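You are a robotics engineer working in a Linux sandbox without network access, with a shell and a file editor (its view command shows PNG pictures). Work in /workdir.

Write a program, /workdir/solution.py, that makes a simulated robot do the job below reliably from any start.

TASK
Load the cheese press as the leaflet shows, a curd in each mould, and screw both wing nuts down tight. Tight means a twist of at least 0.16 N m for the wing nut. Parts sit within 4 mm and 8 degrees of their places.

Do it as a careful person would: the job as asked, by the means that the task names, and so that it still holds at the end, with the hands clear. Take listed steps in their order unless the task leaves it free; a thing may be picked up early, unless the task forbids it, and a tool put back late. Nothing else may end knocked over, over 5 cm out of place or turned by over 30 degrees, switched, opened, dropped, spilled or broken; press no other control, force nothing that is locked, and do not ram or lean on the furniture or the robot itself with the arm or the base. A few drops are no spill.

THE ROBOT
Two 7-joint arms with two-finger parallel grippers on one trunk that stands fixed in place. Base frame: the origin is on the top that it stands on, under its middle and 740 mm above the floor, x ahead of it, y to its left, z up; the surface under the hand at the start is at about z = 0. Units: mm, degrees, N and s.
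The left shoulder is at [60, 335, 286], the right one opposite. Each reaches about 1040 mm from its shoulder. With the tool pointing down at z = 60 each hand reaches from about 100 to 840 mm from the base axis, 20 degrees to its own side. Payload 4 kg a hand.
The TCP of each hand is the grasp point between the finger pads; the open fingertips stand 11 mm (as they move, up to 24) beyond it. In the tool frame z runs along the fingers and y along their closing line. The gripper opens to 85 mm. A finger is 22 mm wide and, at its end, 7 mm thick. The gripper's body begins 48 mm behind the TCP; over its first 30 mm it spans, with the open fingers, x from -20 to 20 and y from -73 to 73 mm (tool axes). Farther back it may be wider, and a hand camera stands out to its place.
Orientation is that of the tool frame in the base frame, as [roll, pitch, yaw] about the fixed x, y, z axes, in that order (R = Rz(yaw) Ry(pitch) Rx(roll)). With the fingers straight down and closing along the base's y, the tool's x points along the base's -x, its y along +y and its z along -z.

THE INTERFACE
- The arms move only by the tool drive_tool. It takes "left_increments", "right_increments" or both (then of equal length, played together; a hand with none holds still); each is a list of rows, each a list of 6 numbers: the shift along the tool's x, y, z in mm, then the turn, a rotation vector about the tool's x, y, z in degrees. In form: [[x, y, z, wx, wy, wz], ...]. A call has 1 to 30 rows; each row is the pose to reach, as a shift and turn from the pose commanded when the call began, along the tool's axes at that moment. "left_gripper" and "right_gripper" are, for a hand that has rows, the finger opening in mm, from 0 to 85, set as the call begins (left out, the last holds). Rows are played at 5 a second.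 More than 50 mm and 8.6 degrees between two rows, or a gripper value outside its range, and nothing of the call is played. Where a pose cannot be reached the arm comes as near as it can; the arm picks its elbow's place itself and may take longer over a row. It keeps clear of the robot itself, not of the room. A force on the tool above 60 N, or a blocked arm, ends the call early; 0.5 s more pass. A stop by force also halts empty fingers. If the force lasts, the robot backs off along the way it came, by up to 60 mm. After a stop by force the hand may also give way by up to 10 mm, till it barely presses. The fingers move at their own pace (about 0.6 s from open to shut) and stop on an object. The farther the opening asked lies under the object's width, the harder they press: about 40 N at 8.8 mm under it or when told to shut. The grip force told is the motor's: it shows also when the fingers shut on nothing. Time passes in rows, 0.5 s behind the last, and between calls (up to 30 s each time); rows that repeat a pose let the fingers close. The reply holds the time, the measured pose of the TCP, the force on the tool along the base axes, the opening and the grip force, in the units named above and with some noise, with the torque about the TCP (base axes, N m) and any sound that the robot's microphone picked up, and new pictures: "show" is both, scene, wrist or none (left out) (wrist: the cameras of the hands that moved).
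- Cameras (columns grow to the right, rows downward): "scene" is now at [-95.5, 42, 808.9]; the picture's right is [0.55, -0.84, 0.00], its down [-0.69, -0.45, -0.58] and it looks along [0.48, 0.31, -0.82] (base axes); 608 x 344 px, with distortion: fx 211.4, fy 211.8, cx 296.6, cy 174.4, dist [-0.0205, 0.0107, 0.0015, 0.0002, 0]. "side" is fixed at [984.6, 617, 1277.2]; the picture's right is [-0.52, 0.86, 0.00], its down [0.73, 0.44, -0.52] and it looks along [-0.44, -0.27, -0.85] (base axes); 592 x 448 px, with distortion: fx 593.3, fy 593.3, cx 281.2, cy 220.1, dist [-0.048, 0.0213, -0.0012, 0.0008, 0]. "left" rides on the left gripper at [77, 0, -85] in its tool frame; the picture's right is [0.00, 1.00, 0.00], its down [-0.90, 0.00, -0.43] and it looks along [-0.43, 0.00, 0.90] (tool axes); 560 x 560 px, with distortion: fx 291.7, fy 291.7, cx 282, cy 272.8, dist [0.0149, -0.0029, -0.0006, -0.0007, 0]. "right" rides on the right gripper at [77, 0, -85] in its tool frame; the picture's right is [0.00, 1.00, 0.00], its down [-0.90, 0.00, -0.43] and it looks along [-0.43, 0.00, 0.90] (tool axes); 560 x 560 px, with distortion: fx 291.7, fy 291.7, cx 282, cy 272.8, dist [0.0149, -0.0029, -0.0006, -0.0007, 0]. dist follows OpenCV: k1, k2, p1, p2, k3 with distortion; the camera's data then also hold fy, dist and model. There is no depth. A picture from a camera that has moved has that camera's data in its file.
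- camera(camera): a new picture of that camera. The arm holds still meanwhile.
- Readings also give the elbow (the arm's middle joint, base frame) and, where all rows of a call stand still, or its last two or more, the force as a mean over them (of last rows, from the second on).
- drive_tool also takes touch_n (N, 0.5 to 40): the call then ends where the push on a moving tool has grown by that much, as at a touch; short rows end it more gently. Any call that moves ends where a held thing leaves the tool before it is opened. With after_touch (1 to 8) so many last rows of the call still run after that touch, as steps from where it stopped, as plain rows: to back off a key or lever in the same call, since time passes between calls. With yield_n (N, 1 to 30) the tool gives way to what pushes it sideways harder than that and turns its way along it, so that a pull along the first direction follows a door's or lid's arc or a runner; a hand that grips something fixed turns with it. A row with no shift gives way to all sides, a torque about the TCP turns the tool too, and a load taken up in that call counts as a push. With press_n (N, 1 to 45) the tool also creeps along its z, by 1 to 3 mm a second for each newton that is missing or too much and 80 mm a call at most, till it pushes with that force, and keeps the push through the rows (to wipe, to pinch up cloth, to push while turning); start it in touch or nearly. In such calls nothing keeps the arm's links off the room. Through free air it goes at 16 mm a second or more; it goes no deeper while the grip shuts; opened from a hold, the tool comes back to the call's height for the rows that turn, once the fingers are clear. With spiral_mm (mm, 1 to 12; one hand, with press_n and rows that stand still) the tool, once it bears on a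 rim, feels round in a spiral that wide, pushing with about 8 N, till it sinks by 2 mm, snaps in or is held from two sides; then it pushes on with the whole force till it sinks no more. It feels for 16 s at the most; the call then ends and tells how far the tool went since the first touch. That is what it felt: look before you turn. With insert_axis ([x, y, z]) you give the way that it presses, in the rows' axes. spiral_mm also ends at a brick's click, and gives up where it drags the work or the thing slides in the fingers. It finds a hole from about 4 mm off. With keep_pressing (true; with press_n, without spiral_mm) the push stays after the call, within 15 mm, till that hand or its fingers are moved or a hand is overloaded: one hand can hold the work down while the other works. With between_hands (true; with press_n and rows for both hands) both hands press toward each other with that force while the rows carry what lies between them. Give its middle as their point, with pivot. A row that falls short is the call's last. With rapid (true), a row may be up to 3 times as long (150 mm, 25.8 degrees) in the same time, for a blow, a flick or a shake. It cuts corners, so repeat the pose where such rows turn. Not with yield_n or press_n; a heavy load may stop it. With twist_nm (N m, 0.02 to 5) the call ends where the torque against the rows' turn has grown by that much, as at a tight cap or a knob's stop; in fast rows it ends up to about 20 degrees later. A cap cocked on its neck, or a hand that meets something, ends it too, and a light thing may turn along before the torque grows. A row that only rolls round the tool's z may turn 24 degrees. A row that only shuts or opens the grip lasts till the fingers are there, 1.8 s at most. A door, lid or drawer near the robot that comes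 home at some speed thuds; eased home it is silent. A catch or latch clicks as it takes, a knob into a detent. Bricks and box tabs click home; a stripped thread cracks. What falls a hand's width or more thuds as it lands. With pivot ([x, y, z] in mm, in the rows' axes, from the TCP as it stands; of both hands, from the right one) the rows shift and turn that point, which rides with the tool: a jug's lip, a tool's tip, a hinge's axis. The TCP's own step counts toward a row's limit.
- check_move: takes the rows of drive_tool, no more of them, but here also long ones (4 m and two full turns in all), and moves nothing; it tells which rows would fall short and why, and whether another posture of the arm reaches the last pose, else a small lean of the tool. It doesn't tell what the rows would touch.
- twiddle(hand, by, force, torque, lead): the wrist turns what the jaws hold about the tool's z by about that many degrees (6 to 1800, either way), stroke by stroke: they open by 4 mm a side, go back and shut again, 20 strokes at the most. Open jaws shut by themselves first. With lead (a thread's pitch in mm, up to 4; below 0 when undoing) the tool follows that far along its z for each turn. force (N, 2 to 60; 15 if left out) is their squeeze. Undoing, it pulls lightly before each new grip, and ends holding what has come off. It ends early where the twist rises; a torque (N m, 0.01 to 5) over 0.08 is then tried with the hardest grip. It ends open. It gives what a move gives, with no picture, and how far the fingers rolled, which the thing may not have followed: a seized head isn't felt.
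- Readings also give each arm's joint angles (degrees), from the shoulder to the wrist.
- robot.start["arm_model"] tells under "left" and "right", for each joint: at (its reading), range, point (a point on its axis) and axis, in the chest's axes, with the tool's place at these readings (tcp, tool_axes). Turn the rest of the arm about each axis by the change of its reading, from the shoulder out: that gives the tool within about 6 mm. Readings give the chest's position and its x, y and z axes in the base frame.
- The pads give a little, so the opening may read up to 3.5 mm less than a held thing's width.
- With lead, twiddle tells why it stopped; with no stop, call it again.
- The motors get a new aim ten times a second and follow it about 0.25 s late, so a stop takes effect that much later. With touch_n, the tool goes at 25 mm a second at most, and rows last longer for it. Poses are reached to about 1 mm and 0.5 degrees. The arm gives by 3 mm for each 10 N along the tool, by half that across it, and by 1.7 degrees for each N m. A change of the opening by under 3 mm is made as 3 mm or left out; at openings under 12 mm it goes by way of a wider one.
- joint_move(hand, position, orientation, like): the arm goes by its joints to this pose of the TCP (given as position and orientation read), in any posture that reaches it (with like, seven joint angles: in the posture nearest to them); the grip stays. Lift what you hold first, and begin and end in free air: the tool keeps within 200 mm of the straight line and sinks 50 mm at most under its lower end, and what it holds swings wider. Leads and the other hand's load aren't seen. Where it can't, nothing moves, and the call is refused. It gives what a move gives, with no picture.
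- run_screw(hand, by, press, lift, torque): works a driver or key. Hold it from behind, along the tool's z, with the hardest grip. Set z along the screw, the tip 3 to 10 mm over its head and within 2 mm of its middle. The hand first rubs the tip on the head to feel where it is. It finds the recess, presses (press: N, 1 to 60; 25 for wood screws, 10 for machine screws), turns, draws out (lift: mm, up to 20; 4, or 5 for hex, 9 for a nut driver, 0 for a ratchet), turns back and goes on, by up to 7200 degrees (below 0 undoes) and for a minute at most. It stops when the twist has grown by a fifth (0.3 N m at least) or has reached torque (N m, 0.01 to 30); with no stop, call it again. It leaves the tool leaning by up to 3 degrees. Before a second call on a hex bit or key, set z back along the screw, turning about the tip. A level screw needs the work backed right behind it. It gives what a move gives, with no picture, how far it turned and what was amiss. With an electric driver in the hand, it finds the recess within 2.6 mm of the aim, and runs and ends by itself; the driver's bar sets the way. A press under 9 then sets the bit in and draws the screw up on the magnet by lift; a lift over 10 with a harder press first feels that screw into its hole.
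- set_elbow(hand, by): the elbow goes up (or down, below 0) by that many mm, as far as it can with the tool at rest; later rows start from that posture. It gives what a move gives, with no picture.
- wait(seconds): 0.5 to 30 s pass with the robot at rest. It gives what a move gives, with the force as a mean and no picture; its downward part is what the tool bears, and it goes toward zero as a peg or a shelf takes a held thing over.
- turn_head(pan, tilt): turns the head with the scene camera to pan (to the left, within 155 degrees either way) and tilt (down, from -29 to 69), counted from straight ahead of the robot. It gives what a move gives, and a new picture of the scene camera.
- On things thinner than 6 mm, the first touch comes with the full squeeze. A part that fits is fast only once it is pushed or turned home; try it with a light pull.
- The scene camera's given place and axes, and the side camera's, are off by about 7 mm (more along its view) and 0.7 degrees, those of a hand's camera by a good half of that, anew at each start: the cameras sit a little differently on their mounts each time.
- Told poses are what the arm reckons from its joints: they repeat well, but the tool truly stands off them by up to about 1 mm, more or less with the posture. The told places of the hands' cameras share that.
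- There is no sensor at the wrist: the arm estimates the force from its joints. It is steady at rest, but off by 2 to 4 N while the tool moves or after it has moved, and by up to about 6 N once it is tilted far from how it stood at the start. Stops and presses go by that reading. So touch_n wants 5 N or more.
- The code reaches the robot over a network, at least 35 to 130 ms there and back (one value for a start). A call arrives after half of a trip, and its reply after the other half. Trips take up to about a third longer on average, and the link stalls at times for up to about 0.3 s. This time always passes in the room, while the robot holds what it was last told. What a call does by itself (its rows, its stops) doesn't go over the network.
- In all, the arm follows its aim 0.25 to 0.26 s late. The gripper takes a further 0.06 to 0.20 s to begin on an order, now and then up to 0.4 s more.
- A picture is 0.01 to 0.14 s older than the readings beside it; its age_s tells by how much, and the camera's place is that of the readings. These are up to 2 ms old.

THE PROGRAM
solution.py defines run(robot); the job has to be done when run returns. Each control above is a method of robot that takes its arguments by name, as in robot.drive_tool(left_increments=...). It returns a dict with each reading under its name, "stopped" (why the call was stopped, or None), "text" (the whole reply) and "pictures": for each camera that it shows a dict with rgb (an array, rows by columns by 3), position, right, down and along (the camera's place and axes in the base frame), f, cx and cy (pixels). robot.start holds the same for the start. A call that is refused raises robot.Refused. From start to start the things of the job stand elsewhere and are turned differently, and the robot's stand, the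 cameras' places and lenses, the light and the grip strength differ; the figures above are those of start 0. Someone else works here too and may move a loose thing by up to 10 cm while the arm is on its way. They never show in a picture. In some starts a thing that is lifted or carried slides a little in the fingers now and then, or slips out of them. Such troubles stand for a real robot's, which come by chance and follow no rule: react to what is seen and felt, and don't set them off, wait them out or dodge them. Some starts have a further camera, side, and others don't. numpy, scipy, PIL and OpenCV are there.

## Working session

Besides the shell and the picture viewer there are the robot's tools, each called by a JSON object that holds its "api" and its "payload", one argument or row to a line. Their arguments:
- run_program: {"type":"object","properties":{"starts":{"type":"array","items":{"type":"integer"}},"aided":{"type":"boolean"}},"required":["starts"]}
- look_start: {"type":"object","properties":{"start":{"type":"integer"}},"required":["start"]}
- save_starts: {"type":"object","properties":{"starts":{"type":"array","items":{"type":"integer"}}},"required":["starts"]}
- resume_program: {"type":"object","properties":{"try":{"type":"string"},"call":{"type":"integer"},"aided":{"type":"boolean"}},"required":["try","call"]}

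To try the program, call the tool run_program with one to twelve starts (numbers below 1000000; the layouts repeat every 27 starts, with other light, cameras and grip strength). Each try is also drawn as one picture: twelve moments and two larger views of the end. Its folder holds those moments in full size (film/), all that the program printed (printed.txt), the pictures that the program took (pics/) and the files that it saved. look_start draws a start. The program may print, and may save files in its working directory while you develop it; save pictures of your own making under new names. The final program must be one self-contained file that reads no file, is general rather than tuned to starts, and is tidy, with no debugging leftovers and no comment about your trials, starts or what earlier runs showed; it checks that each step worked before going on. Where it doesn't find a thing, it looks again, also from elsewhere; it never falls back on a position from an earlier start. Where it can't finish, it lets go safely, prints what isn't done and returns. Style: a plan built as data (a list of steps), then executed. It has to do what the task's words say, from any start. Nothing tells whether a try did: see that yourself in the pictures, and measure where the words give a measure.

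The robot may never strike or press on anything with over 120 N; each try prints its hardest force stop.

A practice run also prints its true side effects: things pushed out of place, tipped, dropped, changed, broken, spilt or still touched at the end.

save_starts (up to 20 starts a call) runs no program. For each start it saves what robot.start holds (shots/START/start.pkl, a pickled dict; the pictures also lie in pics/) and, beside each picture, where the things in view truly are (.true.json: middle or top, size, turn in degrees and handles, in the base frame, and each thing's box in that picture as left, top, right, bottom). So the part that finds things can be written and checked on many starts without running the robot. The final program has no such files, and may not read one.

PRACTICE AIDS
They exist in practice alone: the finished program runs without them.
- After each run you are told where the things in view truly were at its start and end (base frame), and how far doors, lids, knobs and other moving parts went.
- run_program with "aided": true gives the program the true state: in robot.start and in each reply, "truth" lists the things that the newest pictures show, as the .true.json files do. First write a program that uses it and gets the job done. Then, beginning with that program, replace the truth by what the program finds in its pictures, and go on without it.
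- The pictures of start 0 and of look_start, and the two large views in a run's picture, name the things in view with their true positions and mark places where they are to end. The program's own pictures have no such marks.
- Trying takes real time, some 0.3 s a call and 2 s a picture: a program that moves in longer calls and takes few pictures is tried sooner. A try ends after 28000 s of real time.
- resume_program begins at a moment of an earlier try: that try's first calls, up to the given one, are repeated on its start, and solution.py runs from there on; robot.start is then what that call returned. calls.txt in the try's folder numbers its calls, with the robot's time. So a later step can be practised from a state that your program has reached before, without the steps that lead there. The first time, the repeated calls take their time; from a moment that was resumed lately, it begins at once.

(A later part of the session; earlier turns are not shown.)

```bash
cd /workdir && sed -n 1,330p src/f_plan.py
```

```text
# ---------------------------------------------------------------- the job as data

@dataclass(frozen=True, eq=False)
class Step:
    """What is done with a part, and where that leaves it on the thing that an earlier step has set."""
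    action: str
    name: str
    kind: Kind
    onto: str
    x: float            # along the thing it goes onto
    z: float            # the part's underside over that thing's
    entry: float = 0.0  # how far over its place it first meets what guides it
    fall: float = 1.0   # how far over its place it is let go; below 0 it is pressed in lightly
    give: float = 2.5   # how much higher than that the hand may come to rest
    push: float = 6.0   # the force with which it is pushed on after it was held up
    jostle: float = 0.0  # how far the open fingers then go to and fro to shake it down
    sure: float = 0.6   # the share of its edges that shows at a glance that it is in place

    def __str__(self):
        return f"{self.action} the {self.name}"

    @property
    def snug(self):
        """Whether the part can perch on a low rim without that being felt."""
        return self.fall < 0

    @property
    def over(self):
        """The height over the point of letting go from which the part is lowered."""
        return self.entry - self.fall + 25


PLAN = [
    Step("fit", "tray", TRAY, "base", 0, 35, entry=9, fall=-1.5, give=6.5, sure=0.65),
    Step("fit", "first mould", MOULD, "tray", -MOULD_X, 4, entry=5, fall=-1.5, give=3.7),
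    Step("fit", "second mould", MOULD, "tray", MOULD_X, 4, entry=5, fall=-1.5, give=3.7),
    Step("fit", "first curd", CURD, "first mould", 0, 4, entry=66, fall=29, sure=0.4),
    Step("fit", "second curd", CURD, "second mould", 0, 4, entry=66, fall=29, sure=0.4),
    Step("fit", "first follower", FOLLOWER, "first mould", 0, 58, entry=12),
    Step("fit", "second follower", FOLLOWER, "second mould", 0, 58, entry=12),
    Step("fit", "bar", BAR, "base", 0, 141, entry=76, fall=18.5, give=12, push=12, jostle=7),
    Step("fit", "first spring", SPRING, "base", -ROD_X, 161, entry=56, give=16),
    Step("fit", "second spring", SPRING, "base", ROD_X, 161, entry=56, give=16),
    Step("fit", "first washer", WASHER, "base", -ROD_X, 201, entry=16, give=7, sure=0.7),
    Step("fit", "second washer", WASHER, "base", ROD_X, 201, entry=16, give=7, sure=0.7),
    Step("fit", "first wing nut", NUT, "base", -ROD_X, ROD_TOP - 1, entry=1, sure=0.45),
    Step("tighten", "first wing nut", NUT, "base", -ROD_X, 209, sure=0.45),
    Step("fit", "second wing nut", NUT, "base", ROD_X, ROD_TOP - 1, entry=1, sure=0.45),
    Step("tighten", "second wing nut", NUT, "base", ROD_X, 209, sure=0.45),
]


@dataclass(frozen=True)
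class Hold:
    """The pads close to `shut` on a part this wide, between two heights along its axis."""
    width: float
    shut: float
    low: float
    high: float
    lean: float = 65.0          # how far the hand may lean against the part's axis as it fits it
    sides: tuple = (0.0,)       # how far beside the part's axis the pads meet


UPRIGHT_HOLDS = {
    TRAY: Hold(2.7, 0, 7, 20, 25, (43.6, -43.6)),
    MOULD: Hold(58, 51, 45, 70, 35),
    CURD: Hold(48, 41.5, 41, 54, 25),
    FOLLOWER: Hold(24, 14, 21, 44, 35),
    BAR: Hold(36, 26, 3, 20, 45),
    SPRING: Hold(18, 8, 20, 40),
    WASHER: Hold(28, 18, 1.2, 8, 45),
    NUT: Hold(19, 9, 1.5, 12.5, 4),
}
LYING_HOLDS = {
    MOULD: Hold(58, 51, 30, 46, 0),
    CURD: Hold(48, 41.5, 21, 37, 0),
    FOLLOWER: Hold(24, 14, 24, 38, 0),
    SPRING: Hold(18, 8, 16, 32),
    WASHER: Hold(28, 18, 0, 8, 0),
    NUT: Hold(48, 38, 11, 27, 0),
}
SELF_RIGHTING = {MOULD: 15, CURD: 15, FOLLOWER: 30, WASHER: 30}
PITCH, START_TURN, STROKE, WING_PLAY = 1.5, 270.0, 208.0, 28.0
LEAST_TWIST, TIGHT = 0.16, 0.45
STRADDLE, CLEAR_OF_WINGS = 25.0, 62.0


# ---------------------------------------------------------------- planning

HOVER, LIFT, SAG = 55.0, 25.0, 10.0
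PADS = 18
CAMERA = np.array([[77, 0, -85], [-0.43, 0, 0.9]])
LEANS = (0, 12, -12, 24, -24, -35, 35, 45, -45, 55, 62)


def hand_balls(opening):
    """Balls (x, y, z, radius) that cover the hand, in the tool's axes; the first PADS are the fingertips."""
    y, tip = opening / 2, fingertip(opening)
    pads = [(x, y + 3.5, tip - z, 3.5) for x in (-7.5, 0, 7.5) for z in (3.5, 11, 19)]
    finger = [(x, *ball) for x in (-5, 5) for ball in
              [(y + 8, tip - 29, 8), (y + 18, tip - 45, 12), (y / 2 + 36, tip / 2 - 58, 16), (53, -66, 18)]]
    finger += [(x, y / 2 + 12, tip / 2 - 60, 8) for x in (-12, 12)]
    body = [(0, y, -70, 22) for y in (-18, 18)] + [(0, 0, -100, 38), (0, 0, -130, 38)]
    body += [(0, 0, z, 47) for z in (-165, -205, -250, -300)]
    body += [(48, 0, -100, 16), (72, 0, -92, 20), (87, 0, -92, 20), (-38, 0, -90, 20), (-38, 0, -106, 20)]
    body += [(x, y, -146, 20) for x in (45, 70) for y in (-28, 0, 28)]
    mirror = np.array([1, -1, 1, 1])
    return np.r_[pads, pads * mirror, finger, finger * mirror, body]


def hand_over_table(pose, opening):
    """How far the hand could still go down."""
    balls = hand_balls(opening)
    return (carry(pose, balls[:, :3])[:, 2] - balls[:, 3] - np.where(np.arange(len(balls)) < PADS, 0.5, 3.5)).min()


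def pad_place(lean, low, high, width):
    """Where the TCP is, ahead and up from a part's axis, when leaning pads cover it best from low to high."""
    x, z = np.meshgrid(np.linspace(-11, 11, 12), fingertip(width) - np.linspace(0, 30, 31))
    c, s = np.cos(np.radians(lean)), np.sin(np.radians(lean))
    ahead, up = x * c + z * s, x * s - z * c
    height = low - up.min()
    return -ahead[height + up <= high].mean(), height


def lying_grip(part, point, heading, lean, width):
    """Where the TCP is when the pads cover this point of a lying part."""
    forward, height = pad_place(lean, max(point[2] - 9, part.corners[:, 2].min() + 1.5), point[2] + 8, width)
    return np.r_[(point + forward * level(heading))[:2], height]


@dataclass
class Grasp:
    arm: Arm
    part: Thing
    pose: np.ndarray
    held: np.ndarray        # the part's pose in the tool's axes
    hold: Hold
    opening: float
    cost: float = 0.0

    @property
    def lean(self):
        """The tool's lean when the part stands upright."""
        return float(np.degrees(np.arctan2(self.held[0, 2], -self.held[2, 2])))

    @property
    def load(self):
        """The part, with its place told in the tool's axes."""
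        return Thing(self.part.kind, self.held)

    @property
    def release(self):
        return max(15, self.hold.width + 9)

    @property
    def depth(self):
        """From how high the fingers go down beside the part."""
        return self.part.corners[:, 2].max() - self.pose[2, 3] + fingertip(self.opening) + 10

    def following(self, before):
        """The grasp for the part as it is seen now, planned when it was thought to lie at `before`."""
        old, new = replace(self.part, pose=before), self.part
        pointer = 2 if new.tilt > 50 else 0
        yaw = wrap(bearing(new.pose[:3, pointer]) - bearing(before[:3, pointer])) if pointer or new.kind.period else 0
        if np.linalg.norm(new.middle - old.middle) > 6 or abs(yaw) > 12 or old.axis @ new.axis < 0.97:
            raise Trouble("it lies otherwise than was thought")
        return replace(self, pose=nudged(self.pose, old.middle, np.r_[new.middle - old.middle, 0, 0, yaw]))


@dataclass
class Carry:
    """A grasp, and the tool pose at which the part is then let go: at its place if final, else on the table."""
    grasp: Grasp
    goal: np.ndarray
    cost: float
    final: bool
    dragged: bool = False


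def cheapest(options):
    return min(filter(None, options), key=lambda option: option.cost, default=None)


@contextmanager
def supposing(thing, pose):
    before, thing.pose = thing.pose, pose
    try:
        yield
    finally:
        thing.pose = before


class Planner:
    """Finds grasps, places and ways that the arms can reach without touching anything."""

    def __init__(self, scene, arms):
        self.scene, self.arms, self.shunned = scene, arms, []

    def shun(self, arm, pose):
        self.shunned.append((arm, pose))

    def balls(self, arm, poses, opening):
        hand = hand_balls(opening)
        wrist, elbow = arm.wrist(poses), arm.posture(poses)[1]
        forearm = wrist[:, None] + np.linspace(0.2, 1, 5)[:, None] * (elbow - wrist)[:, None]
        upper_arm = elbow[:, None] + np.array([[0.22], [0.44]]) * (arm.shoulder - elbow)[:, None]
        centres = np.einsum("nij,mj->nmi", poses[:, :3, :3], hand[:, :3]) + poses[:, None, :3, 3]
        return np.concatenate([centres, forearm, upper_arm], 1), np.r_[hand[:, 3], 48, 48, 51, 56, 64, 62, 60]

    def room(self, arm, poses, opening, ignore=(), load=None, ignore_pads=(), margin=0.0):
        """For each pose, how far the hand and its load stay from everything beyond the least that they need."""
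        poses = np.asarray(poses)
        centres, radii = self.balls(arm, poses.reshape(-1, 4, 4), opening)
        needs = radii + np.where(np.arange(len(radii)) < PADS, 0.3, 3.0)
        if load is not None:
            points = load.kind.edges[::max(1, len(load.kind.edges) // 90), 0]
            points = np.r_[carry(load.pose, points), load.corners[::max(1, len(load.corners) // 24)]]
            flat = poses.reshape(-1, 4, 4)
            centres = np.concatenate([centres, np.einsum("nij,mj->nmi", flat[:, :3, :3], points) + flat[:, None, :3, 3]], 1)
            needs = np.r_[needs, np.zeros(len(points))]
        room = (centres[..., 2] - needs).min(1) - margin
        low, high = centres.min(1) - 90, centres.max(1) + 90
        for thing in self.scene.besides(*ignore):
            corners = thing.corners
            near = np.flatnonzero(((low < corners.max(0)) & (high > corners.min(0))).all(1))
            first, extra = (PADS, -4) if thing in ignore_pads else (0, 5 if thing in self.scene.robot else margin)
            if len(near):
                gaps = thing.distance(centres[near, first:], 90.0) - needs[first:] - extra
                room[near] = np.minimum(room[near], gaps.min(1))
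        for other in self.arms:
            if other is not arm:
                parked = other.parking[None]
                theirs, their_radii = self.balls(other, parked, 85)
                upper_arm = other.shoulder + np.linspace(0, 1, 8)[:, None] * (other.posture(parked)[1][0] - other.shoulder)
                theirs = np.r_[theirs[0, their_radii > 15], upper_arm]
                their_radii = np.r_[their_radii[their_radii > 15], np.full(8, 55)]
                big = np.flatnonzero(needs > 15)
                gaps = np.linalg.norm(centres[:, big, None] - theirs, axis=-1) - needs[big, None] - their_radii - 15
                room = np.minimum(room, gaps.min((1, 2)))
        return np.minimum(room, 40).reshape(poses.shape[:-2])

    def rate(self, arm, poses, opening, lifts, **options):
        """What it costs to come straight down onto each pose; infinite where that can't be done."""
        columns = shifted(poses[:, None], np.array(lifts, float)[:, None] * UP)
        ease = arm.ease(columns).min(1)
        across = np.maximum(0, arm.posture(poses)[0][:, 0] - 72) / 12
        cost = np.where(ease > 0, np.maximum(0, 25 - ease) / 12 + across, np.inf)
        able = np.flatnonzero(ease > 0)
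        if len(able):
            room = self.room(arm, columns[able], opening, **options)
            cost[able] += np.where(room.min(1) > 0, np.maximum(0, 7 - room[:, 1:].min(1)) / 5, np.inf)
        for other, pose in self.shunned:
            if other is arm:
                alike = (np.einsum("nij,ij->n", poses[:, :3, :3], pose[:3, :3]) > 2.8)
                cost += 2.5 * (alike & (np.linalg.norm(poses[:, :2, 3] - pose[:2, 3], axis=1) < 25))
        return cost

    def grasp_at(self, arm, part, heading, lean, spot):
        """The grasp with this heading and lean; the closing fingers set the part square to them."""
        ahead, closing = level(heading), level(heading - 90)
        square = swing(part.axis, unit(part.axis - closing * (part.axis @ closing)))
        pose = nudged(part.pose, part.middle, np.r_[0, 0, 0, square])
        slant = np.degrees(np.arctan2(pose[:3, 2] @ ahead, pose[2, 2]))
        if part.tilt < 50:
            hold = UPRIGHT_HOLDS[part.kind]
            forward, height = pad_place(lean + slant, hold.low, hold.high, hold.width)
            position = carry(pose, [*spot, height]) + forward * np.cross(pose[:3, 2], closing)
        else:
            hold = LYING_HOLDS[part.kind]
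            position = lying_grip(part, carry(pose, [0, 0, (hold.low + hold.high) / 2]), heading, lean, hold.width)
        tool = tool_pose(position, heading, lean)
        return Grasp(arm, part, tool, inverse(tool) @ pose, hold, min(85, hold.width + (20 if part.kind is TRAY else 15)),
                     (np.linalg.norm(square) / 8) ** 2)

    def headings(self, part):
        if part.kind.period and part.tilt < 50:
            return bearing(part.pose[:3, 0]) + np.array([0, 180])
        around = bearing(part.axis) + np.arange(0, 360, 15)
        return around[np.abs(level(around - 90) @ part.axis) < 0.15]

    def grasps(self, arm, part, leans=LEANS, along=0.0):
        """All grasps of this part that the arm can take, so far along it from its middle."""
        holds = UPRIGHT_HOLDS if part.tilt < 50 else LYING_HOLDS
        if part.kind not in holds or np.linalg.norm(part.middle - arm.shoulder) > 1050:
            return []
        ways = [part, part.reversed()] if part.kind.reversible and part.tilt >= 50 else [part]
        grasps = []
        for way in ways:
            for heading in self.headings(way):
                slant = np.degrees(np.arctan2(way.axis @ level(heading), way.axis[2])) if way.tilt < 50 else 0
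                grasps += [replace(self.grasp_at(arm, way, heading, lean - slant, (along, side)), part=part)
                           for lean in leans for side in holds[part.kind].sides]
        return self.affordable(grasps, part)

    def end_grasps(self, arm, part):
        """The grasps of a lying part by its two ends that the arm can take."""
        length, grasps = np.ptp(part.kind.corners[:, 2]), []
        hold = Hold(length, 5 if part.kind is NUT else length - 6.5, 0, length, 0)
        for heading in bearing(part.axis) + np.array([90, -90]) if part.kind in LYING_HOLDS and abs(part.tilt - 90) < 12 else ():
            for lean, ahead in product(LEANS[:9], (0, -4, 4)):
                tool = tool_pose(lying_grip(part, part.middle + ahead * level(heading), heading, lean, length), heading, lean)
                grasps.append(Grasp(arm, part, tool, inverse(tool) @ part.pose, hold, min(85, length + 15), 1.5 + abs(ahead) / 4))
        return self.affordable(grasps, part)

    def affordable(self, grasps, part):
        """Adds to each grasp what its pose costs, and narrows the opening where room is scarce."""
        if not grasps:
            return []
        arm, hold, opening = grasps[0].arm, grasps[0].hold, grasps[0].opening
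        poses = np.array([grasp.pose for grasp in grasps])
        cost = self.rate(arm, poses, opening, (0, 6, 15, 32, HOVER), ignore_pads=[part])
        tight = np.flatnonzero(np.isinf(cost))
        if len(tight):
            cost[tight] = 1 + self.rate(arm, poses[tight], hold.width + 7, (0, 6, 15, 32, HOVER), ignore_pads=[part])
        able = np.flatnonzero(np.isfinite(cost))
        if len(able):
            cost[able[self.room(arm, poses[able], hold.width, ignore_pads=[part]) < 0]] = np.inf
        return [replace(grasp, opening=hold.width + 7 if i in tight else opening,
                        cost=grasp.cost + cost[i] + (heading_and_lean(grasp.pose)[1] / 40) ** 2)
                for i, grasp in enumerate(grasps) if np.isfinite(cost[i])]

    def seat(self, step):
        """The pose that the step's part is to take."""
        under = self.scene.placed[step.onto].pose
        return pose_of(carry(under, [step.x, 0, step.z]), turn(bearing(under[:3, 0]) * UP))

    def seatings(self, step, grasp, part):
        """The tool poses that set the held part at its place, with their costs, the best first."""
        if abs(grasp.lean) > grasp.hold.lean:
```

```bash
cd /workdir && sed -n 331,620p src/f_plan.py
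```

```text
            return []
        arm, seat = grasp.arm, shifted(self.seat(step), step.fall * UP)
        yaws = np.arange(0, 360, 180 if step.kind in (TRAY, BAR) else 10)
        poses = np.array([seat @ pose_of(rotation=turn(yaw * UP)) @ inverse(grasp.held) for yaw in yaws])
        cost = self.rate(arm, poses, grasp.release, np.r_[0, np.arange(8, step.over, 16), step.over], ignore=[part])
        if step.kind is NUT:
            cost += [0 if np.isfinite(c) and self.can_turn(arm, pose, START_TURN) else np.inf for pose, c in zip(poses, cost)]
        cost += ((grasp.lean - 8) / 35) ** 2
        return [(cost[i], poses[i]) for i in np.argsort(cost) if np.isfinite(cost[i])]

    def aimed(self, step, grasp, like):
        """The tool pose nearest to a planned one that sets the part, as it is held now, at its place."""
        seat = shifted(self.seat(step), step.fall * UP)
        yaw = bearing((like @ grasp.held)[:3, 0]) - bearing(seat[:3, 0])
        if step.kind in (TRAY, BAR):
            yaw = 180 * round(yaw / 180)
        return seat @ pose_of(rotation=turn(yaw * UP)) @ inverse(grasp.held)

    def can_turn(self, arm, pose, by):
        """Whether the hand can turn this far clockwise from the pose, within the wrist's range."""
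        turned = np.array([pose @ pose_of(rotation=turn(angle * UP)) for angle in np.linspace(0, by, 13)])
        return arm.ease(turned).min() > 0 and self.room(arm, turned, CLEAR_OF_WINGS, self.scene.of(NUT)).min() > 0

    def turning_start(self, place, first):
        """An arm that can work a nut at this place, and the heading at which its strokes begin."""
        for arm in sorted(self.arms, key=lambda arm: arm is not first):
            start = bearing(place - arm.shoulder) + 140
            if self.can_turn(arm, tool_pose(place, start), 280):
                return arm, start
        raise Trouble("no arm can turn the nut")

    def headroom(self, arm, pose, opening, most):
        """How far the hand can go straight up from the pose, up to the given height."""
        lifts = np.linspace(0, max(most, 0), 13)
        poses = shifted(pose, lifts[:, None] * UP)
        room, ease = self.room(arm, poses, opening), arm.ease(poses)
        free = (room > min(0, room[0]) - 1) & (ease > min(3, ease[0]) - 1)
        return lifts[np.cumprod(free).sum() - 1]

    def viewpoints(self, point, first, height):
        """Arms and tool poses at this height whose cameras look at the point, the handiest first."""
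        options = []
        for arm in self.arms:
            poses = np.array([tool_pose(np.zeros(3), heading, lean) for heading in range(0, 360, 20) for lean in (0, 20, 45)])
            camera, along = poses[:, :3, :3] @ CAMERA[0], poses[:, :3, :3] @ CAMERA[1]
            poses[:, :3, 3] = point - camera + along * ((height + camera[:, 2] - point[2]) / along[:, 2])[:, None]
            for pose, cost in zip(poses, self.rate(arm, poses, 85, (-15, 0, 15))):
                if np.isfinite(cost):
                    options.append((cost + self.travel(arm, arm.aim, pose) + (arm is not first), arm, pose))
        return [option[1:] for option in sorted(options, key=lambda option: option[0])]

    def direct(self, step, part, arms=None, leans=LEANS):
        """The best way to take the part straight to its place, or None."""
        best = None
        for arm in arms or self.arms:
            known = {}
            for grasp in sorted(self.grasps(arm, part, leans), key=lambda grasp: grasp.cost):
                if best and grasp.cost > best.cost:
                    break
                key = (round(grasp.lean), *np.round(inverse(grasp.held)[:2, 3] if part.kind in (TRAY, BAR) else []))
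                if key not in known:
                    known[key] = self.seatings(step, grasp, part)
                if known[key]:
                    cost, goal = min(((cost + self.travel(arm, grasp.pose, goal), goal) for cost, goal in known[key]),
                                     key=lambda option: option[0])
                    best = cheapest([best, Carry(grasp, goal, grasp.cost + cost, True)])
        return best

    def travel(self, arm, start, end):
        a, b = arm.polar(start), arm.polar(end)
        return np.linalg.norm(end[:2, 3] - start[:2, 3]) / 800 + abs(a[3] - b[3]) / 500

    def free_spots(self, part):
        """Places on the bare table with room for the part and a hand."""
        x, y = np.meshgrid(np.arange(150, 900, 30), np.arange(-750, 750, 30))
        spots = np.r_[np.c_[x.ravel(), y.ravel(), np.full(x.size, 4)], [[*part.middle[:2], 4]]]
        gaps = self.elbow_room(spots, part) - min(part.kind.radius, 50)
        return spots[gaps > 25, :2], gaps[gaps > 25]

    def elbow_room(self, points, part):
        """How far points just over the table lie from other things and from a strip along its edge."""
        gaps = [thing.distance(points, 150.0) for thing in self.scene.besides(part)]
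        return np.min([*gaps, self.scene.on_table(points) - 45], axis=0)

    def settings(self, grasp, part, spot, lying=False):
        """The tool poses that set the held part down at a spot, upright or lying, with their costs."""
        arm, options = grasp.arm, []
        headings = np.arange(0, 360, 15)
        for left in {0, 0 if lying else SELF_RIGHTING.get(part.kind, 0)}:
            lean = np.sign(grasp.lean) * (abs(grasp.lean) - 90 * lying - left)
            if abs(grasp.held[1, 2]) > 0.7:
                lean = heading_and_lean(grasp.pose)[1]
            if abs(lean) > 70 or (left and abs(grasp.lean) < 50):
                continue
            poses = np.array([tool_pose(np.zeros(3), heading, lean) for heading in headings])
            corners = carry(poses[0] @ grasp.held, part.kind.corners)
            fall = max(0, corners[:, 2].min() - hand_over_table(poses[0], grasp.release))
            if fall > (10 if part.kind in SELF_RIGHTING else 0.5):
                continue
            middles = (poses @ grasp.held)[:, :3] @ np.r_[part.kind.middle, 1]
            poses = shifted(poses, np.c_[spot - middles[:, :2], np.full(len(poses), fall - corners[:, 2].min())])
            cost = self.rate(arm, poses, grasp.release, (0, 8, 20, 38, HOVER), ignore=[part])
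            outline = part.kind.edges[::5, 0]
            footprints = np.array([carry(pose @ grasp.held, outline) * [1, 1, 0] + 4 * UP for pose in poses])
            cost[self.elbow_room(footprints.reshape(-1, 3), part).reshape(len(poses), -1).min(1) < 15] = np.inf
            cost += left / 10 + fall / 4 + (lean / 60) ** 2 + np.array([self.travel(arm, grasp.pose, pose) for pose in poses])
            options += [(c, pose) for c, pose in zip(cost, poses) if np.isfinite(c)]
        return sorted(options, key=lambda option: option[0])

    def anywhere(self, grasp):
        """A tool pose that sets the held part down near by, standing or lying."""
        here = replace(grasp, pose=grasp.arm.aim)
        part = Thing(grasp.part.kind, here.pose @ grasp.held)
        for spot in self.handy_spots(part.middle[:2], part, grasp.arm, grasp.arm, 12):
            for lying in (False, True):
                for _, goal in self.settings(here, part, spot, lying)[:1]:
                    return goal
        raise Trouble("there is no place to set the part down")

    def handy_spots(self, toward, part, giver, taker, count):
        """A few free spots, well apart, that are easy to reach for both arms and lie on the part's way."""
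        spots, gaps = self.free_spots(part)
        reach = [np.linalg.norm(spots - arm.shoulder[:2], axis=1) for arm in (giver, taker)]
        way = np.linalg.norm(spots - part.middle[:2], axis=1) + np.linalg.norm(spots - toward, axis=1)
        effort = (way / 800 + np.maximum(0, 70 - gaps) / 30 + np.maximum(0, np.abs(reach[1] - 470) - 130) / 40
                  + np.maximum(0, np.abs(reach[0] - 520) - 170) / 60)
        chosen = []
        for spot in spots[np.argsort(effort)]:
            if len(chosen) < count and all(np.linalg.norm(spot - other) > 70 for other in chosen):
                chosen.append(spot)
        return chosen

    def takers(self, step, part):
        """The arms that could fit the part once they held it upright."""
        model, spot = Thing(part.kind, np.eye(4)), (0, UPRIGHT_HOLDS[part.kind].sides[0])
        return [arm for arm in self.arms
                if any(self.seatings(step, self.grasp_at(arm, model, 0, lean, spot), part) for lean in (0, 24))]

    def by_table(self, step, part):
        """The best way to stand the part on the table so that it can go to its place from there, or None."""
        best, takers = None, self.takers(step, part)
        for arm in self.arms:
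            grasps = sorted(self.grasps(arm, part), key=lambda grasp: -grasp.cost)
            grasps = {round(grasp.lean / 10): grasp for grasp in grasps if abs(grasp.lean) < 70 + SELF_RIGHTING.get(part.kind, 0)}
            grasps = sorted(grasps.values(), key=lambda grasp: grasp.cost + max(0, abs(grasp.lean) - 55) / 8)[:3]
            for taker in takers if grasps else ():
                for number, spot in enumerate(self.handy_spots(self.seat(step)[:2, 3], part, arm, taker, 8)):
                    if not best or number < 2:
                        best = cheapest([best, *(self.stopover(step, part, grasp, spot, taker) for grasp in grasps)])
        return best

    def stopover(self, step, part, grasp, spot, taker):
        for cost, goal in self.settings(grasp, part, spot)[:8 if part.kind.period else 1]:
            with supposing(part, part.kind.resting(UPRIGHT, *spot, bearing((goal @ grasp.held)[:3, 0]))):
                onward = self.direct(step, part, [taker], (0,) if step.kind is NUT else (0, 24))
            if onward:
                return Carry(grasp, goal, 2 + grasp.cost + cost + onward.cost, False)
        return None

    def aside(self, step, part):
        """The best way to lay the part on its side where it is easy to stand up, or None."""
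        best = None
        for arm in self.arms:
            grasps = sorted(self.grasps(arm, part) + self.end_grasps(arm, part), key=lambda grasp: grasp.cost)
            for grasp in [grasp for grasp in grasps if part.tilt < 135 or abs(grasp.lean) < 140][:3]:
                for number, spot in enumerate(self.handy_spots(self.seat(step)[:2, 3], part, arm, arm, 8)):
                    if best and number > 1:
                        break
                    for cost, goal in self.settings(grasp, part, spot, lying=True)[::2]:
                        if not best or 5 + grasp.cost + cost < best.cost:
                            with supposing(part, goal @ grasp.held):
                                onward = [next_grasp.cost + cost for taker in self.arms
                                          for next_grasp in self.grasps(taker, part, (-35, 35)) if abs(next_grasp.lean) < 60
                                          for cost, _ in self.settings(next_grasp, part, spot)[:1]]
                            best = cheapest([best, onward and Carry(grasp, goal, 4 + grasp.cost + cost + min(onward), False)])
        return best

    def by_dragging(self, step, part):
        """The best way to draw a long part over the table by one end till it can be taken by its middle, or None."""
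        ends = part.kind.corners[:, 0].max() * np.array([-0.75, -0.5, 0.5, 0.75]) if part.kind in (TRAY, BAR) else ()
        grasps = [cheapest(self.grasps(arm, part, LEANS[:9], along)) for arm in self.arms for along in ends]
        best, outline = None, carry(part.pose, part.kind.edges[:, 0]) * [1, 1, 0] + 4 * UP
        least = min(10, self.elbow_room(outline, part).min() - 1)
        for length, way, yaw in product((50, 90, 140), range(0, 360, 30), (0, -18, 18, -36, 36)):
            move, drags = nudged(np.eye(4), part.middle, np.r_[length * level(way), yaw * UP]), []
            for grasp in filter(None, grasps):
                poses = np.array(straight(grasp.pose, move @ grasp.pose, 15, 4))
                swept = np.concatenate([carry(pose @ inverse(grasp.pose), outline) for pose in poses])
                if self.elbow_room(swept, part).min() > least:
                    cost = self.rate(grasp.arm, poses, grasp.release, (0, HOVER), ignore=[part]).max()
                    drags.append(Carry(grasp, poses[-1], 4 + grasp.cost + cost + length / 200, False, True))
            drag = cheapest(drags)
            if drag and drag.cost < (best.cost if best else np.inf):
                with supposing(part, move @ part.pose):
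                    onward = [replace(grasp, cost=grasp.cost + 4) for arm in self.arms for grasp in self.grasps(arm, part)]
                    onward = cheapest([*onward, self.direct(step, part)])
                best = cheapest([best, onward and replace(drag, cost=drag.cost + onward.cost)])
        return best

    def choose(self, step, parts):
        """What to do next with one of these parts, or None."""
        for _ in range(6):
            best = None
            for way, good_enough in ((self.direct, 5), (self.by_table, 11), (self.aside, 11), (self.by_dragging, 11)):
                best = cheapest([best, *(way(step, part) for part in parts)])
                if best and best.cost < good_enough:
                    break
            if not best or self.passable(step, best):
                return best
        return None

    def passable(self, step, option):
        """Whether the arm gets to the grasp and on from there. If not, these poses are shunned from now on."""
        grasp, arm = option.grasp, option.grasp.arm
        try:
            self.route(arm, arm.parking, shifted(grasp.pose, HOVER * UP), grasp.opening)
            if not option.dragged:
                over = shifted(option.goal, (step.over if option.final else LIFT) * UP)
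                self.route(arm, shifted(grasp.pose, LIFT * UP), over, grasp.hold.width, grasp.load, [grasp.part])
            return True
        except Trouble:
            self.shun(arm, grasp.pose)
            self.shun(arm, option.goal)
            return False

    def route(self, arm, start, end, opening, load=None, ignore=()):
        """Poses from start to end: straight up, round the shoulder no higher than is needed, and straight down."""
        tops = [thing.corners[:, 2].max() for thing in self.scene.loose(TRAY, BAR, *SMALL_PARTS) if thing not in ignore]
        hanging = 25 if load is None else -(carry(start @ load.pose, load.kind.corners)[:, 2].min() - start[2, 3])
        floor = min(max(tops, default=25), 75) + 20 + hanging
        middle = (start[:3, 3] + end[:3, 3]) / 2
        sidesteps = [[shifted(end, 150 * level(way))] for way in range(0, 360, 45)]
        sidesteps += [[shifted(start, 150 * level(way))] for way in range(0, 360, 90)]
        detours = [[arm.from_polar([radius, bearing(middle - arm.shoulder), middle[2], twist, 0])]
                   for radius in (430, 300, 600) for twist in (0, 90, -90)]
        detours += [[shifted(start, 150 * level(a)), shifted(end, 170 * level(b))]
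                    for a in range(0, 360, 90) for b in range(0, 360, 60)]
        best, least = None, np.inf
        for number, stops in enumerate([[]] + sidesteps + detours):
            if best is not None and number > len(sidesteps) + 1:
                break
            corners = [start, *stops, end]
            way = np.array([start] + [pose for a, b in zip(corners, corners[1:]) for pose in arm.arc(a, b, 24, 7.6)])
            way[:, 2, 3] = floor if load is not None else np.maximum(floor, np.linspace(start[2, 3], end[2, 3], len(way)))
            if len(way) > least:
                continue
            poses = self.lifted(arm, way, start, end, opening, load, ignore)
            if poses is not None:
                cost = len(way) + np.maximum(0, poses[:, 2, 3] - way[0, 2, 3]).sum() / (60 if load is not None else 400)
                if cost < least:
                    best, least = poses, cost
                if not stops and (load is None or poses[:, 2, 3].max() < max(floor, end[2, 3]) + 45):
                    break
        if best is None:
            raise Trouble("there is no free way for the arm")
        return list(best)

    def lifted(self, arm, way, start, end, opening, load, ignore):
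        """The way, raised over what stands in it and joined to its start and end, or None."""
        margin, sag = (14, 0) if load is None else (8, SAG)
        heights, waiting = np.full(len(way), np.nan), np.arange(len(way))
        for lift in np.arange(0, 330, 15):
            poses = shifted(way[waiting], lift * UP)
            free = arm.ease(poses) > 0
            if free.any():
                free[free] = self.room(arm, shifted(poses[free], -sag * UP), opening, ignore, load, margin=margin) > 0
            heights[waiting[free]], waiting = poses[free, 2, 3], waiting[~free]
            if not len(waiting):
                break
        else:
            return None
        heights = np.lib.stride_tricks.sliding_window_view(np.pad(heights, 1, "edge"), 3).max(1)
        way = shifted(way, (heights - way[:, 2, 3])[:, None] * UP)
        ends = [start, *way, end]
        poses = np.array([pose for a, b in zip(ends, ends[1:]) for pose in straight(a, b, 30, 8.3)])
        room = self.room(arm, np.r_[poses, [start]], opening, ignore, load)
        return poses if arm.ease(poses).min() > min(0, arm.ease(start)) - 2 and room.min() > min(0, room[-1]) - 1 else None
```

```bash
cd /workdir && cat src/h_job.py; cat hook.py
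```

```text
# ---------------------------------------------------------------- handling the parts

FIRST_LOOK = 120.0
# How a part may have moved in the fingers, on its way or in a try that failed: mm ahead, mm down, degrees round the
# pads, and by how much that has to fit the picture better than no move.
SLID = [*[(0, down, 0, 0.1) for down in (3, 6, 9, 12)], *[(ahead, 0, 0, 0.2) for ahead in (-8, -4, 4, 8)]]
BUMPED = [*[(0, down, 0, 0.18) for down in (-4, 4, 8)], *[(ahead, 0, 0, 0.08) for ahead in (-3, 3)]]
SWUNG = [(0, 0, angle, 0.08) for angle in (-18, -12, -6, 6, 12, 18)]
# Where a part is offered to its place, one try after the other: mm ahead and mm sideways.
OFFERS = [(0, 0), (0, 0), (1.8, 0), (-1.8, 0), (0, 1.8), (0, -1.8)]
# A part that bears on a rim is rubbed once round a circle of these radii and then in a spiral back to the middle.
RUBS = (2.8, 4.0)
SPIRAL = np.minimum(np.linspace(2, 0, 28), 1)[:, None] * level(30 * np.arange(28))


def seen_in_hand(load, view, moves):
    """The pose of a held part in the tool's axes, as the hand's camera shows it."""
    close = view.from_tool()
    axes = np.array([np.cross(close.up, [0, 1, 0]), [0, 1, 0], -close.up]).T
    overhang = np.sign(load.middle[1]) * (abs(load.middle[1]) > 20)     # a part held by its edge sags as it slides
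    play, pivot = 0.18 if load.kind.radius < 50 else FIXED, (load.kind.radius / 100) ** 2
    tries = []
    for ahead, down, angle, handicap in [(0, 0, 0, 0), *moves]:
        pose = nudged(load.pose, load.middle, np.r_[axes @ [ahead, 0, down], axes @ [overhang * down / 2, 0, 0]])
        pads = min(load.middle[2], 12) * UP
        seen = replace(load, pose=nudged(pose, pads, np.array([0, 0, 0, 0, angle, 0])))
        slack = (FIXED, 0.3, 3) if down else (3 if ahead else play, 0.3, FIXED)
        fit([seen], [close], (), (*slack, 1 if overhang else FIXED, 2 if angle else pivot, FIXED), (8, 5, 3, 2), axes=axes)
        if not handicap or np.abs(seen.corners - load.corners).max() > 1.5:
            tries.append(replace(seen, score=seen.score - handicap))
    return max(tries, key=merit).pose


class Hands(Bench):
    """Picks parts up, sets them down and fits them."""

    def holding(self):
        arm, width = self.working, self.grasp.hold.width
        return arm.reading("grasp_force") > 1 and max(0.65 * width - 0.5, 1.2) < arm.width < width + 4

    def lower(self, goal, touch=7.0, slowly=0.0):
        """Goes down to the goal, feeling its way, the first stretch slowly. Returns how far over it the hand was stopped."""
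        arm, height = self.working, np.inf
        while height - arm.aim[2, 3] > 1.5:
            height = arm.aim[2, 3]
            between = shifted(goal, max(0, height - slowly - goal[2, 3]) * UP)
            stopped = arm.play(straight(arm.aim, between, 1.25) + straight(between, goal, 5), touch_n=touch)
            if stopped and self.grasp and not self.holding():
                raise Dropped("it slipped out of the fingers")
            if not stopped or arm.aim[2, 3] < goal[2, 3] + 1:
                break
        return arm.aim[2, 3] - goal[2, 3]

    def approach(self, grasp):
        """Hovers over the part and looks at it twice on the way. Returns the grasp for the part as it is seen."""
        arm, part, views = grasp.arm, grasp.part, []
        high = self.planner.headroom(arm, grasp.pose, grasp.opening, FIRST_LOOK)
        self.travel(arm, shifted(grasp.pose, max(high, HOVER) * UP), grasp.opening)
        for next_height in (HOVER, grasp.depth):
            views.append(self.look())
            before = part.pose
            if self.scene.refine(part, views[-1:], (8, 5, 3, 2)):
                self.scene.refine(part, views)
                grasp = grasp.following(before)
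            else:
                part.pose = before
                self.miss(part)
            arm.move(shifted(grasp.pose, next_height * UP), 20)
        return grasp

    def pick(self, grasp):
        """Grips the part."""
        arm, grasp = grasp.arm, self.approach(grasp)
        arm.settle()
        if self.lower(grasp.pose) < 2.5:
            arm.settle()
            arm.grip(grasp.hold.shut)
            if grasp.part.kind is CURD and arm.reading("grasp_force") < 2.6:
                arm.grip(grasp.hold.shut + 4)
                arm.grip(grasp.hold.shut - 1.3)
            self.grasp = grasp
            if self.holding():
                return self.scene.things.remove(grasp.part)
            self.grasp = None
            arm.grip(grasp.opening)
        self.planner.shun(arm, grasp.pose)
        arm.move(shifted(grasp.pose, HOVER * UP), 15)
        self.astray = grasp.part
        raise Trouble("the fingers did not get hold of it")

    def let_go(self, lift, jostle=0.0):
        """Opens the fingers, notes where the part was left and goes straight up."""
        arm, grasp = self.working, self.grasp
        grasp.part.pose = arm.pose @ grasp.held
        self.scene.things.append(grasp.part)
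        self.grasp = None
        arm.grip(grasp.release)
        if jostle:
            arm.play(shifted(arm.aim, jostle * np.sin(np.linspace(0, 4 * np.pi, 29))[:, None] * arm.aim[:3, 1]))
        arm.play(straight(arm.aim, shifted(arm.aim, lift * UP), 12))

    def set_down(self, goal):
        """Sets the held part on the table."""
        part = self.grasp.part
        self.travel(self.working, shifted(goal, LIFT * UP))
        self.lower(goal)
        self.let_go(HOVER)
        if part.tilt < 50:
            part.pose = part.kind.resting(UPRIGHT, *part.middle[:2], bearing(part.pose[:3, 0]))

    def lift(self):
        """Lifts the gripped part clear of what it lies on."""
        arm = self.working
        arm.play(straight(arm.aim, shifted(arm.aim, LIFT * UP), 10))
        if not self.holding():
            raise Dropped("it slipped out of the fingers")

    def drag(self, move):
        """Draws the held part over the table."""
        arm = self.working
        arm.play(straight(arm.aim, move @ arm.aim, 8, 2), touch_n=12)
        self.let_go(HOVER)

    def take_aim(self, step, goal, moves):
        """Hovers where the held part is seen to be in line with its place. Returns the pose at which it is in."""
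        arm, grasp = self.working, self.grasp
        for _ in range(3):
            if not self.holding():
                raise Dropped("it slipped out of the fingers")
            view = self.look()
            if step.kind is not SPRING:     # a coil looks the same at any depth in the fingers
                grasp.held = seen_in_hand(grasp.load, view, moves)
                view.load = [Thing(step.kind, view.tool @ grasp.held)]
            if not self.scene.fit_press([view], self.scene.placed[step.onto]):
                self.miss(self.scene.placed["base"])
            goal, before = self.planner.aimed(step, grasp, goal), goal
            if np.linalg.norm(goal[:3, 3] - before[:3, 3]) < 2.2 and angle_between(goal[:3, :3], before[:3, :3]) < 1.5:
                break
            arm.move(shifted(goal, step.over * UP), 10)
        return goal

    def insert(self, step, goal):
        """Brings the held part over its place, works it in and lets go."""
        arm = self.working
        self.travel(arm, shifted(goal, step.over * UP))
        for number, (ahead, sideways) in enumerate(OFFERS if step.kind is NUT else OFFERS[:4]):
            goal = self.take_aim(step, goal, BUMPED + SWUNG if number else SLID + SWUNG if step.kind is BAR else SLID)
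            heading = heading_and_lean(goal)[0]
            went_in = self.offer(step, shifted(goal, ahead * level(heading) + sideways * level(heading + 90)))
            held_fast = not went_in and arm.play(straight(arm.aim, shifted(goal, step.over * UP), 5), touch_n=15)
            if went_in or held_fast:
                return self.let_go(goal[2, 3] + step.over + 15 - arm.aim[2, 3], step.jostle)
        raise Trouble("it would not go in")

    def offer(self, step, goal):
        """One try at getting the part in. Returns whether it is in, or may have fallen in."""
        try:
            if self.lower(shifted(goal, (step.entry - step.fall + 5) * UP)) < 1:
                self.working.settle()
            return self.start_thread(goal) if step.kind is NUT else self.feel_in(step, goal)
        except Dropped:
            return not self.holding()

    def feel_in(self, step, goal):
        """Lowers the part, and rubs it round wherever it is held up. Returns whether it came down to its place."""
        short, radii, doubt = self.lower(goal, slowly=10), list(RUBS), step.snug
        while radii and (doubt or short >= step.give):
            self.working.follow(shifted(goal, max(0, short - 1.5) * UP + radii[0] * SPIRAL))
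            short, before, doubt = self.lower(goal, step.push, slowly=5), short, False
            if before - short < 5:
                radii.pop(0)
        return short < step.give

    def start_thread(self, goal):
        """Sets the nut on the rod, gives it most of a turn and tries it with a light pull."""
        arm = self.working
        self.lower(shifted(goal, -4 * UP), 5, slowly=9)
        start, axis = arm.aim, (arm.aim @ self.grasp.held)[:3, 3]
        turns = np.arange(7.5, START_TURN + 1, 7.5)
        arm.play([nudged(start, axis, np.r_[np.zeros(5), -angle]) for angle in turns], press_n=5)
        eased, forces = shifted(arm.aim, 1.5 * UP), []
        for lift in (0, 3.5, 5.5, 7.5):
            arm.play([shifted(eased, lift * UP)], rest=3)
            forces.append(arm.reading("ft_force")[2])
            if forces[0] - forces[-1] > 7:
                arm.play([eased])
                return True
        arm.play(arm.arc(arm.aim, shifted(start, 7 * UP)))
        return False

    def run_down(self, nut, bottom):
        """Screws the nut down stroke by stroke, with the fingers astride its hub. Returns whether it came tight."""
        place = np.r_[nut.pose[:2, 3], ROD_TOP + 1 + fingertip(STRADDLE)]
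        arm, start = self.planner.turning_start(place, self.working)

        def hand():
            return wrap(start - 140 - heading_and_lean(arm.aim)[0]) + 140

        def wings():
            return (start - bearing(nut.pose[:3, 0]) + 10) % 180 - 10

        if arm is not self.working or np.linalg.norm(arm.aim[:2, 3] - place[:2]) > 10:
            self.travel(arm, tool_pose(place + 40 * UP, start - wings()), CLEAR_OF_WINGS)
        arm.move(tool_pose(place, start - hand()), 10, CLEAR_OF_WINGS)
        tight = False
        for _ in range(18):
            arm.aim = tool_pose(place, start - hand())
            arm.roll(wings() - hand(), 22)
            arm.grip(STRADDLE)
            stopped = arm.roll(STROKE - wings(), 20 if nut.pose[2, 3] > bottom + 2.7 else 8, twist_nm=0.35)
            twist = self.twist_on() if stopped else 0
            turned = hand() - WING_PLAY - wings()
            nut.pose = nudged(nut.pose, nut.middle, np.r_[0, 0, -PITCH * turned / 360, 0, 0, -turned])
            if twist > TIGHT:
                arm.roll(-10, 5, rest=3)
                tight = twist - arm.reading("wrist_torque")[2] > 2 * LEAST_TWIST
            arm.grip(CLEAR_OF_WINGS)
            if tight:
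                break
        arm.move(shifted(arm.aim, 45 * UP), 15)
        return tight

    def twist_on(self):
        """Turns on in small steps till the twist at rest says that the nut is tight. Returns that twist."""
        arm = self.working
        for _ in range(16):
            if arm.reading("wrist_torque")[2] > TIGHT:
                break
            arm.roll(1.5, 1.5, rest=3)
        return arm.reading("wrist_torque")[2]

    def empty_hand(self):
        """Sets down what the working hand still holds after a trouble."""
        for _ in range(3):
            if self.grasp and self.holding():
                with suppress(Trouble):
                    self.set_down(self.planner.anywhere(self.grasp))
        if self.grasp and self.holding():
            with suppress(Dropped):
                self.lower(shifted(self.working.aim, -hand_over_table(self.working.aim, self.grasp.release) * UP))
                self.let_go(HOVER)
        if self.grasp:
            self.working.grip(self.grasp.release)
            self.grasp = None


# ---------------------------------------------------------------- carrying out the plan

ATTEMPTS = 12


class Job(Hands):
    """Carries out the steps of a plan and checks each of them."""

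    def __init__(self, robot, plan):
        super().__init__(robot)
        self.plan, self.done = plan, set()

    @property
    def pending(self):
        return [step for step in self.plan if step not in self.done]

    def carry_out(self):
        self.survey()
        actions, attempts = {"fit": self.fit_part, "tighten": self.tighten}, dict.fromkeys(self.plan, 0)
        while self.pending:
            step = self.pending[0]
            attempts[step] += 1
            if attempts[step] > ATTEMPTS:
                raise Trouble(f"no way was found to {step}")
            try:
                if self.astray:
                    self.track_down(self.astray)
                if actions[step.action](step):
                    self.done.add(step)
                    self.vouched = None
            except Lost:
                raise
            except Trouble as trouble:
                print(f"{step}: {trouble}")
                self.empty_hand()

    def fit_part(self, step):
        """Takes a part to its place, or else to a spot from which it can be taken there. Returns whether it is in place."""
        if len(self.scene.of(step.kind)) < step.kind.count:
            self.scene.things.append(self.find(step.kind, self.working.aim[:3, 3] * [1, 1, 0]))
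        option = self.planner.choose(step, self.scene.loose(step.kind))
        if not option:
            self.planner.shunned.clear()
            for part in self.scene.loose(step.kind):
                self.track_down(part)
            raise Trouble("no hand can take it as it lies")
        self.pick(option.grasp)
        if option.dragged:
            self.drag(option.goal @ inverse(option.grasp.pose))
            return False
        self.lift()
        if not option.final:
            self.set_down(option.goal)
            return False
        self.insert(step, option.goal)
        if not self.in_place(step, option.grasp.part):
            raise Trouble("it does not sit at its place")
        self.scene.placed[step.name] = option.grasp.part
        return True

    def tighten(self, step):
        """Screws a nut down. Returns whether it is down and tight; a nut that has come off is fitted anew."""
        nut = self.scene.placed[step.name]
        if self.run_down(nut, step.z):
            return nut.pose[2, 3] < step.z + 2 or self.in_place(step, nut)
        if not self.in_place(step, nut):
            del self.scene.placed[step.name]
            self.done = {other for other in self.done if other.name != step.name}
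        raise Trouble("it does not come tight")

    def seated(self, step, part, views):
        """The part, fitted to the views as if it sat at its place."""
        self.scene.fit_press(views, self.scene.placed["base"])
        seen = Thing(part.kind, pose_of(self.planner.seat(step)[:3, 3], turn(bearing(part.pose[:3, 0]) * UP)))
        fit([seen], views, self.scene.besides(part), on_level(3, 10))
        return seen

    def near_place(self, step, part):
        seat = Thing(part.kind, self.planner.seat(step))
        return (np.linalg.norm(part.middle[:2] - seat.middle[:2]) < 4 and part.tilt < 8
                and abs(part.corners[:, 2].max() - seat.corners[:, 2].max()) < 3)

    def in_place(self, step, part):
        """Looks where the part has ended up, from more sides where one leaves a doubt. Returns whether it is in place."""
        views, others = [self.look()], self.scene.besides(part)
        seen = self.seated(step, part, views)
        if seen.score < step.sure or not self.near_place(step, seen):
            views += self.views_of(seen.middle, 2)
            seen = self.seated(step, part, views)
        if seen.score < step.sure:
            askew = right_way_round(rock(seen, views, others), views, others)
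            seen = askew if askew.score > seen.score + 0.15 else seen
        part.pose = seen.pose
        if seen.score < 0.7 * step.sure:
            self.track_down(part)
        if not self.near_place(step, part):
            return False
        part.pose = pose_of([*part.middle[:2], self.planner.seat(step)[2, 3]], turn(bearing(part.pose[:3, 0]) * UP))
        return True


def run(robot):
    job = Job(robot, PLAN)
    try:
        job.carry_out()
        print("The press is loaded and both wing nuts are tight.")
    except Trouble as trouble:
        print(f"Stopped: {trouble}. Not done: {', '.join(map(str, job.pending))}.")
    with suppress(Trouble):
        job.empty_hand()
        job.park()

import pickle, sys, time, traceback
np.set_printoptions(suppress=True, precision=1, linewidth=220)
_N={'cheese follower':FOLLOWER,'cheese mould':MOULD,'cheese press base':BASE,'coil spring':SPRING,'fresh curd':CURD,'leaflet':LEAFLET,'pressing bar':BAR,'thick washer':WASHER,'whey tray':TRAY,'wing nut':NUT,'slate board':SLATE,'peg board':PEG_BOARD}
class _D: trail=[]; calls=0; pics=0; truth=[]; states=[]; job=None; f=None; t=0
def _log(*a):
    if _D.f is None: _D.f=open('log.txt','w')
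    _D.f.write(f'[{_D.calls} p{_D.pics} {_D.t:.0f}s] '+' '.join(f'{x:.2f}' if isinstance(x,float) else str(x) for x in a)+'\n'); _D.f.flush()
_print=print
def print(*a):
    _log('PRINT',*a)
    if not str(a[0]).endswith(': done'): _print(*a)
_call=Link.call
def _c(self,name,**k):
    r=_call(self,name,**k); _D.calls+=1; _D.t=r.get('time',_D.t)
    if r.get('pictures'): _D.pics+=1; _D.truth=r.get('truth',[])
    if r.get('stopped'): _log('  stop',r['stopped'][:70],'z',[r[s+'_position'][2] for s in('left','right')])
    if name=='check_move' and 'fall short' in r['text']: _log('  check',r['text'][:300])
    _D.trail.append({'name':name,'args':{a:b for a,b in k.items() if 'incre' not in a},**{a:b for a,b in r.items() if a not in('pictures','truth','text')},**({'text':r['text']} if name=='set_elbow' else {})})
    for key in r:
        if 'sound' in key or 'heard' in key: _log('  sound',r[key])
    return r
Link.call=_c
def _err(th):
    c=[t for t in _D.truth if _N[t['name']] is th.kind]
    if not c: return ''
    t=min(c,key=lambda t:np.linalg.norm(th.middle-t['centre']))
    m=th.middle if th.kind is not BASE else np.r_[th.middle[:2],t['centre'][2]]
    return f"err {m-t['centre']} ttilt {t['tilt']}"+(f" dyaw {(bearing(th.pose[:3,0])-t['yaw']+45)%90-45:.1f}" if th.kind.period else '')
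_look=Bench.look
def _l(self):
    v=_look(self); sc=self.scene; names={id(t):n for n,t in sc.placed.items()}; fr=sys._getframe(1); st=[]
    while fr: st.append(fr.f_code.co_name); fr=fr.f_back
    _D.states.append(dict(call=_D.calls,pic=_D.pics,by=[s for s in st if s[0] not in'_<'][:3],side=self.working.side,tool=v.tool,mount=v.eye.mount.copy(),tints=None,
        things=[(t.kind.name,t.pose.copy(),names.get(id(t))) for t in sc.things],held=self.grasp and (self.grasp.part.kind.name,self.grasp.held.copy()),truth=_D.truth,step=getattr(_D,'step',None)))
    pickle.dump(_D.states,open('states.pkl','wb')) if _D.pics%25==0 else 0
    return v
Bench.look=_l
def _wrap(cls,name,before=None,after=None):
    f=getattr(cls,name)
    def _g(self,*a,**k):
        b=before(self,*a,**k) if before else None
        r=f(self,*a,**k)
        if after: after(self,r,b,*a,**k)
        return r
    setattr(cls,name,_g)
def _adv(s,step): _D.step=step.name; _log('=====',step)
_wrap(Job,'fit_part',_adv); _wrap(Job,'tighten',_adv,lambda s,r,b,step:_log(' tight',r,s.scene.placed[step.name].pose[:3,3]))
_wrap(Bench,'survey',None,lambda s,r,b:_log('survey',len(s.scene.things),[k.name for k in s.scene.missing()],[e.mount[:3,3] for e in s.eyes.values()]))
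_wrap(Planner,'choose',None,lambda s,r,b,*a:r and _log('plan',r.grasp.arm.side,r.grasp.part.middle,'tilt',round(r.grasp.part.tilt),'hl',np.array(heading_and_lean(r.grasp.pose)),'final' if r.final else r.goal[:3,3],'hl',np.array(heading_and_lean(r.goal)),float(r.cost)))
_wrap(Scene,'refine',lambda s,t,*a:t.middle,lambda s,r,b,t,v,*a:_D.states and _D.states[-1]['by'][0]=='approach' and len(a)>0 and _log(' refine',t.kind.name,float(t.score),t.middle-b,'tilt',float(t.tilt),_err(t)))
_wrap(Hands,'pick',None,lambda s,r,b,*a:_log(' picked w',s.working.width,'F',s.working.reading('grasp_force'),'strain',float(s.working.strain())))
_fit=fit
def fit(things,*a,**k):
    _fit(things,*a,**k); _D.scores=[*getattr(_D,'scores',[])[-14:],[t.score for t in things]]
_sih=seen_in_hand
def seen_in_hand(load,view,m):
    p=_sih(load,view,m); sc=[x[0] for x in _D.scores[-len(m)-1:]]
    _log(' hold',float(sc[0]),*[float(max([0]+[c for c,h in zip(sc[1:],m) if h[i]])) for i in (1,0,2)],'d',carry(p,load.kind.middle)-load.middle,'rot',Rotation.from_matrix(p[:3,:3]@load.pose[:3,:3].T).as_rotvec(degrees=True),_err(Thing(load.kind,view.tool@p))); return p
_wrap(Scene,'fit_press',lambda s,v,u:u.middle,lambda s,r,b,v,u:_log(' press',r,*[f'{max(x):.2f}/{sum(x):.2f}' for x in _D.scores[-2-(r and u.kind is not BASE):]],u.kind.name,'d',(u.middle-b)[:2],_err(u)))
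_wrap(Hands,'lower',None,lambda s,r,b,*a,**k:(abs(r)>.01 or k) and _log(' lower',k,float(r),'F',s.working.reading('ft_force')))
_wrap(Hands,'offer',None,lambda s,r,b,*a,**k:r or _log(' OFFER failed'))
_wrap(Job,'seated',None,lambda s,r,b,step,p,v:_log(' seated',len(v),float(r.score),r.pose[:3,3]-s.planner.seat(step)[:3,3],_err(r)))
_rock=rock
def rock(t,*a):
    r=_rock(t,*a)
    if sys._getframe(1).f_code.co_name=='in_place': _log(' askew',float(r.score),r.middle-t.middle,float(r.tilt))
    return r
_wrap(Hands,'start_thread',None,lambda s,r,b,*a:_log(' thread',r,s.working.pose[:3,3],s.working.reading('ft_force')))
_wrap(Arm,'roll',None,lambda s,r,b,by,*a,**k:(by>0 or by==-10) and _log(' roll',float(by),'Tz',s.reading('wrist_torque')[2],'w',s.width,'q7',s.reading('joint angles')[6],s.reading('ft_force')))
_wrap(Arm,'play',None,lambda s,r,b,p,*a,**k:k.get('rest')==3 and sys._getframe(2).f_code.co_name=='start_thread' and _log('  rest',s.pose[:3,3],s.reading('ft_force')))
_wrap(Scene,'search',None,lambda s,r,b,kind,v,around,radius,*a:_log(' search',kind.name,len(v),radius,r and (r.middle,round(r.tilt),round(r.score,2),round(r.look,2),_err(r))))
_run=run
def run(robot):
    t0=time.process_time()
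    try: _run(robot)
    except Exception: _log(traceback.format_exc()); _print(traceback.format_exc()[-600:])
    finally:
        pickle.dump(_D.states,open('states.pkl','wb')); pickle.dump(_D.trail,open('trail.pkl','wb')); _log('END cpu',time.process_time()-t0)
```

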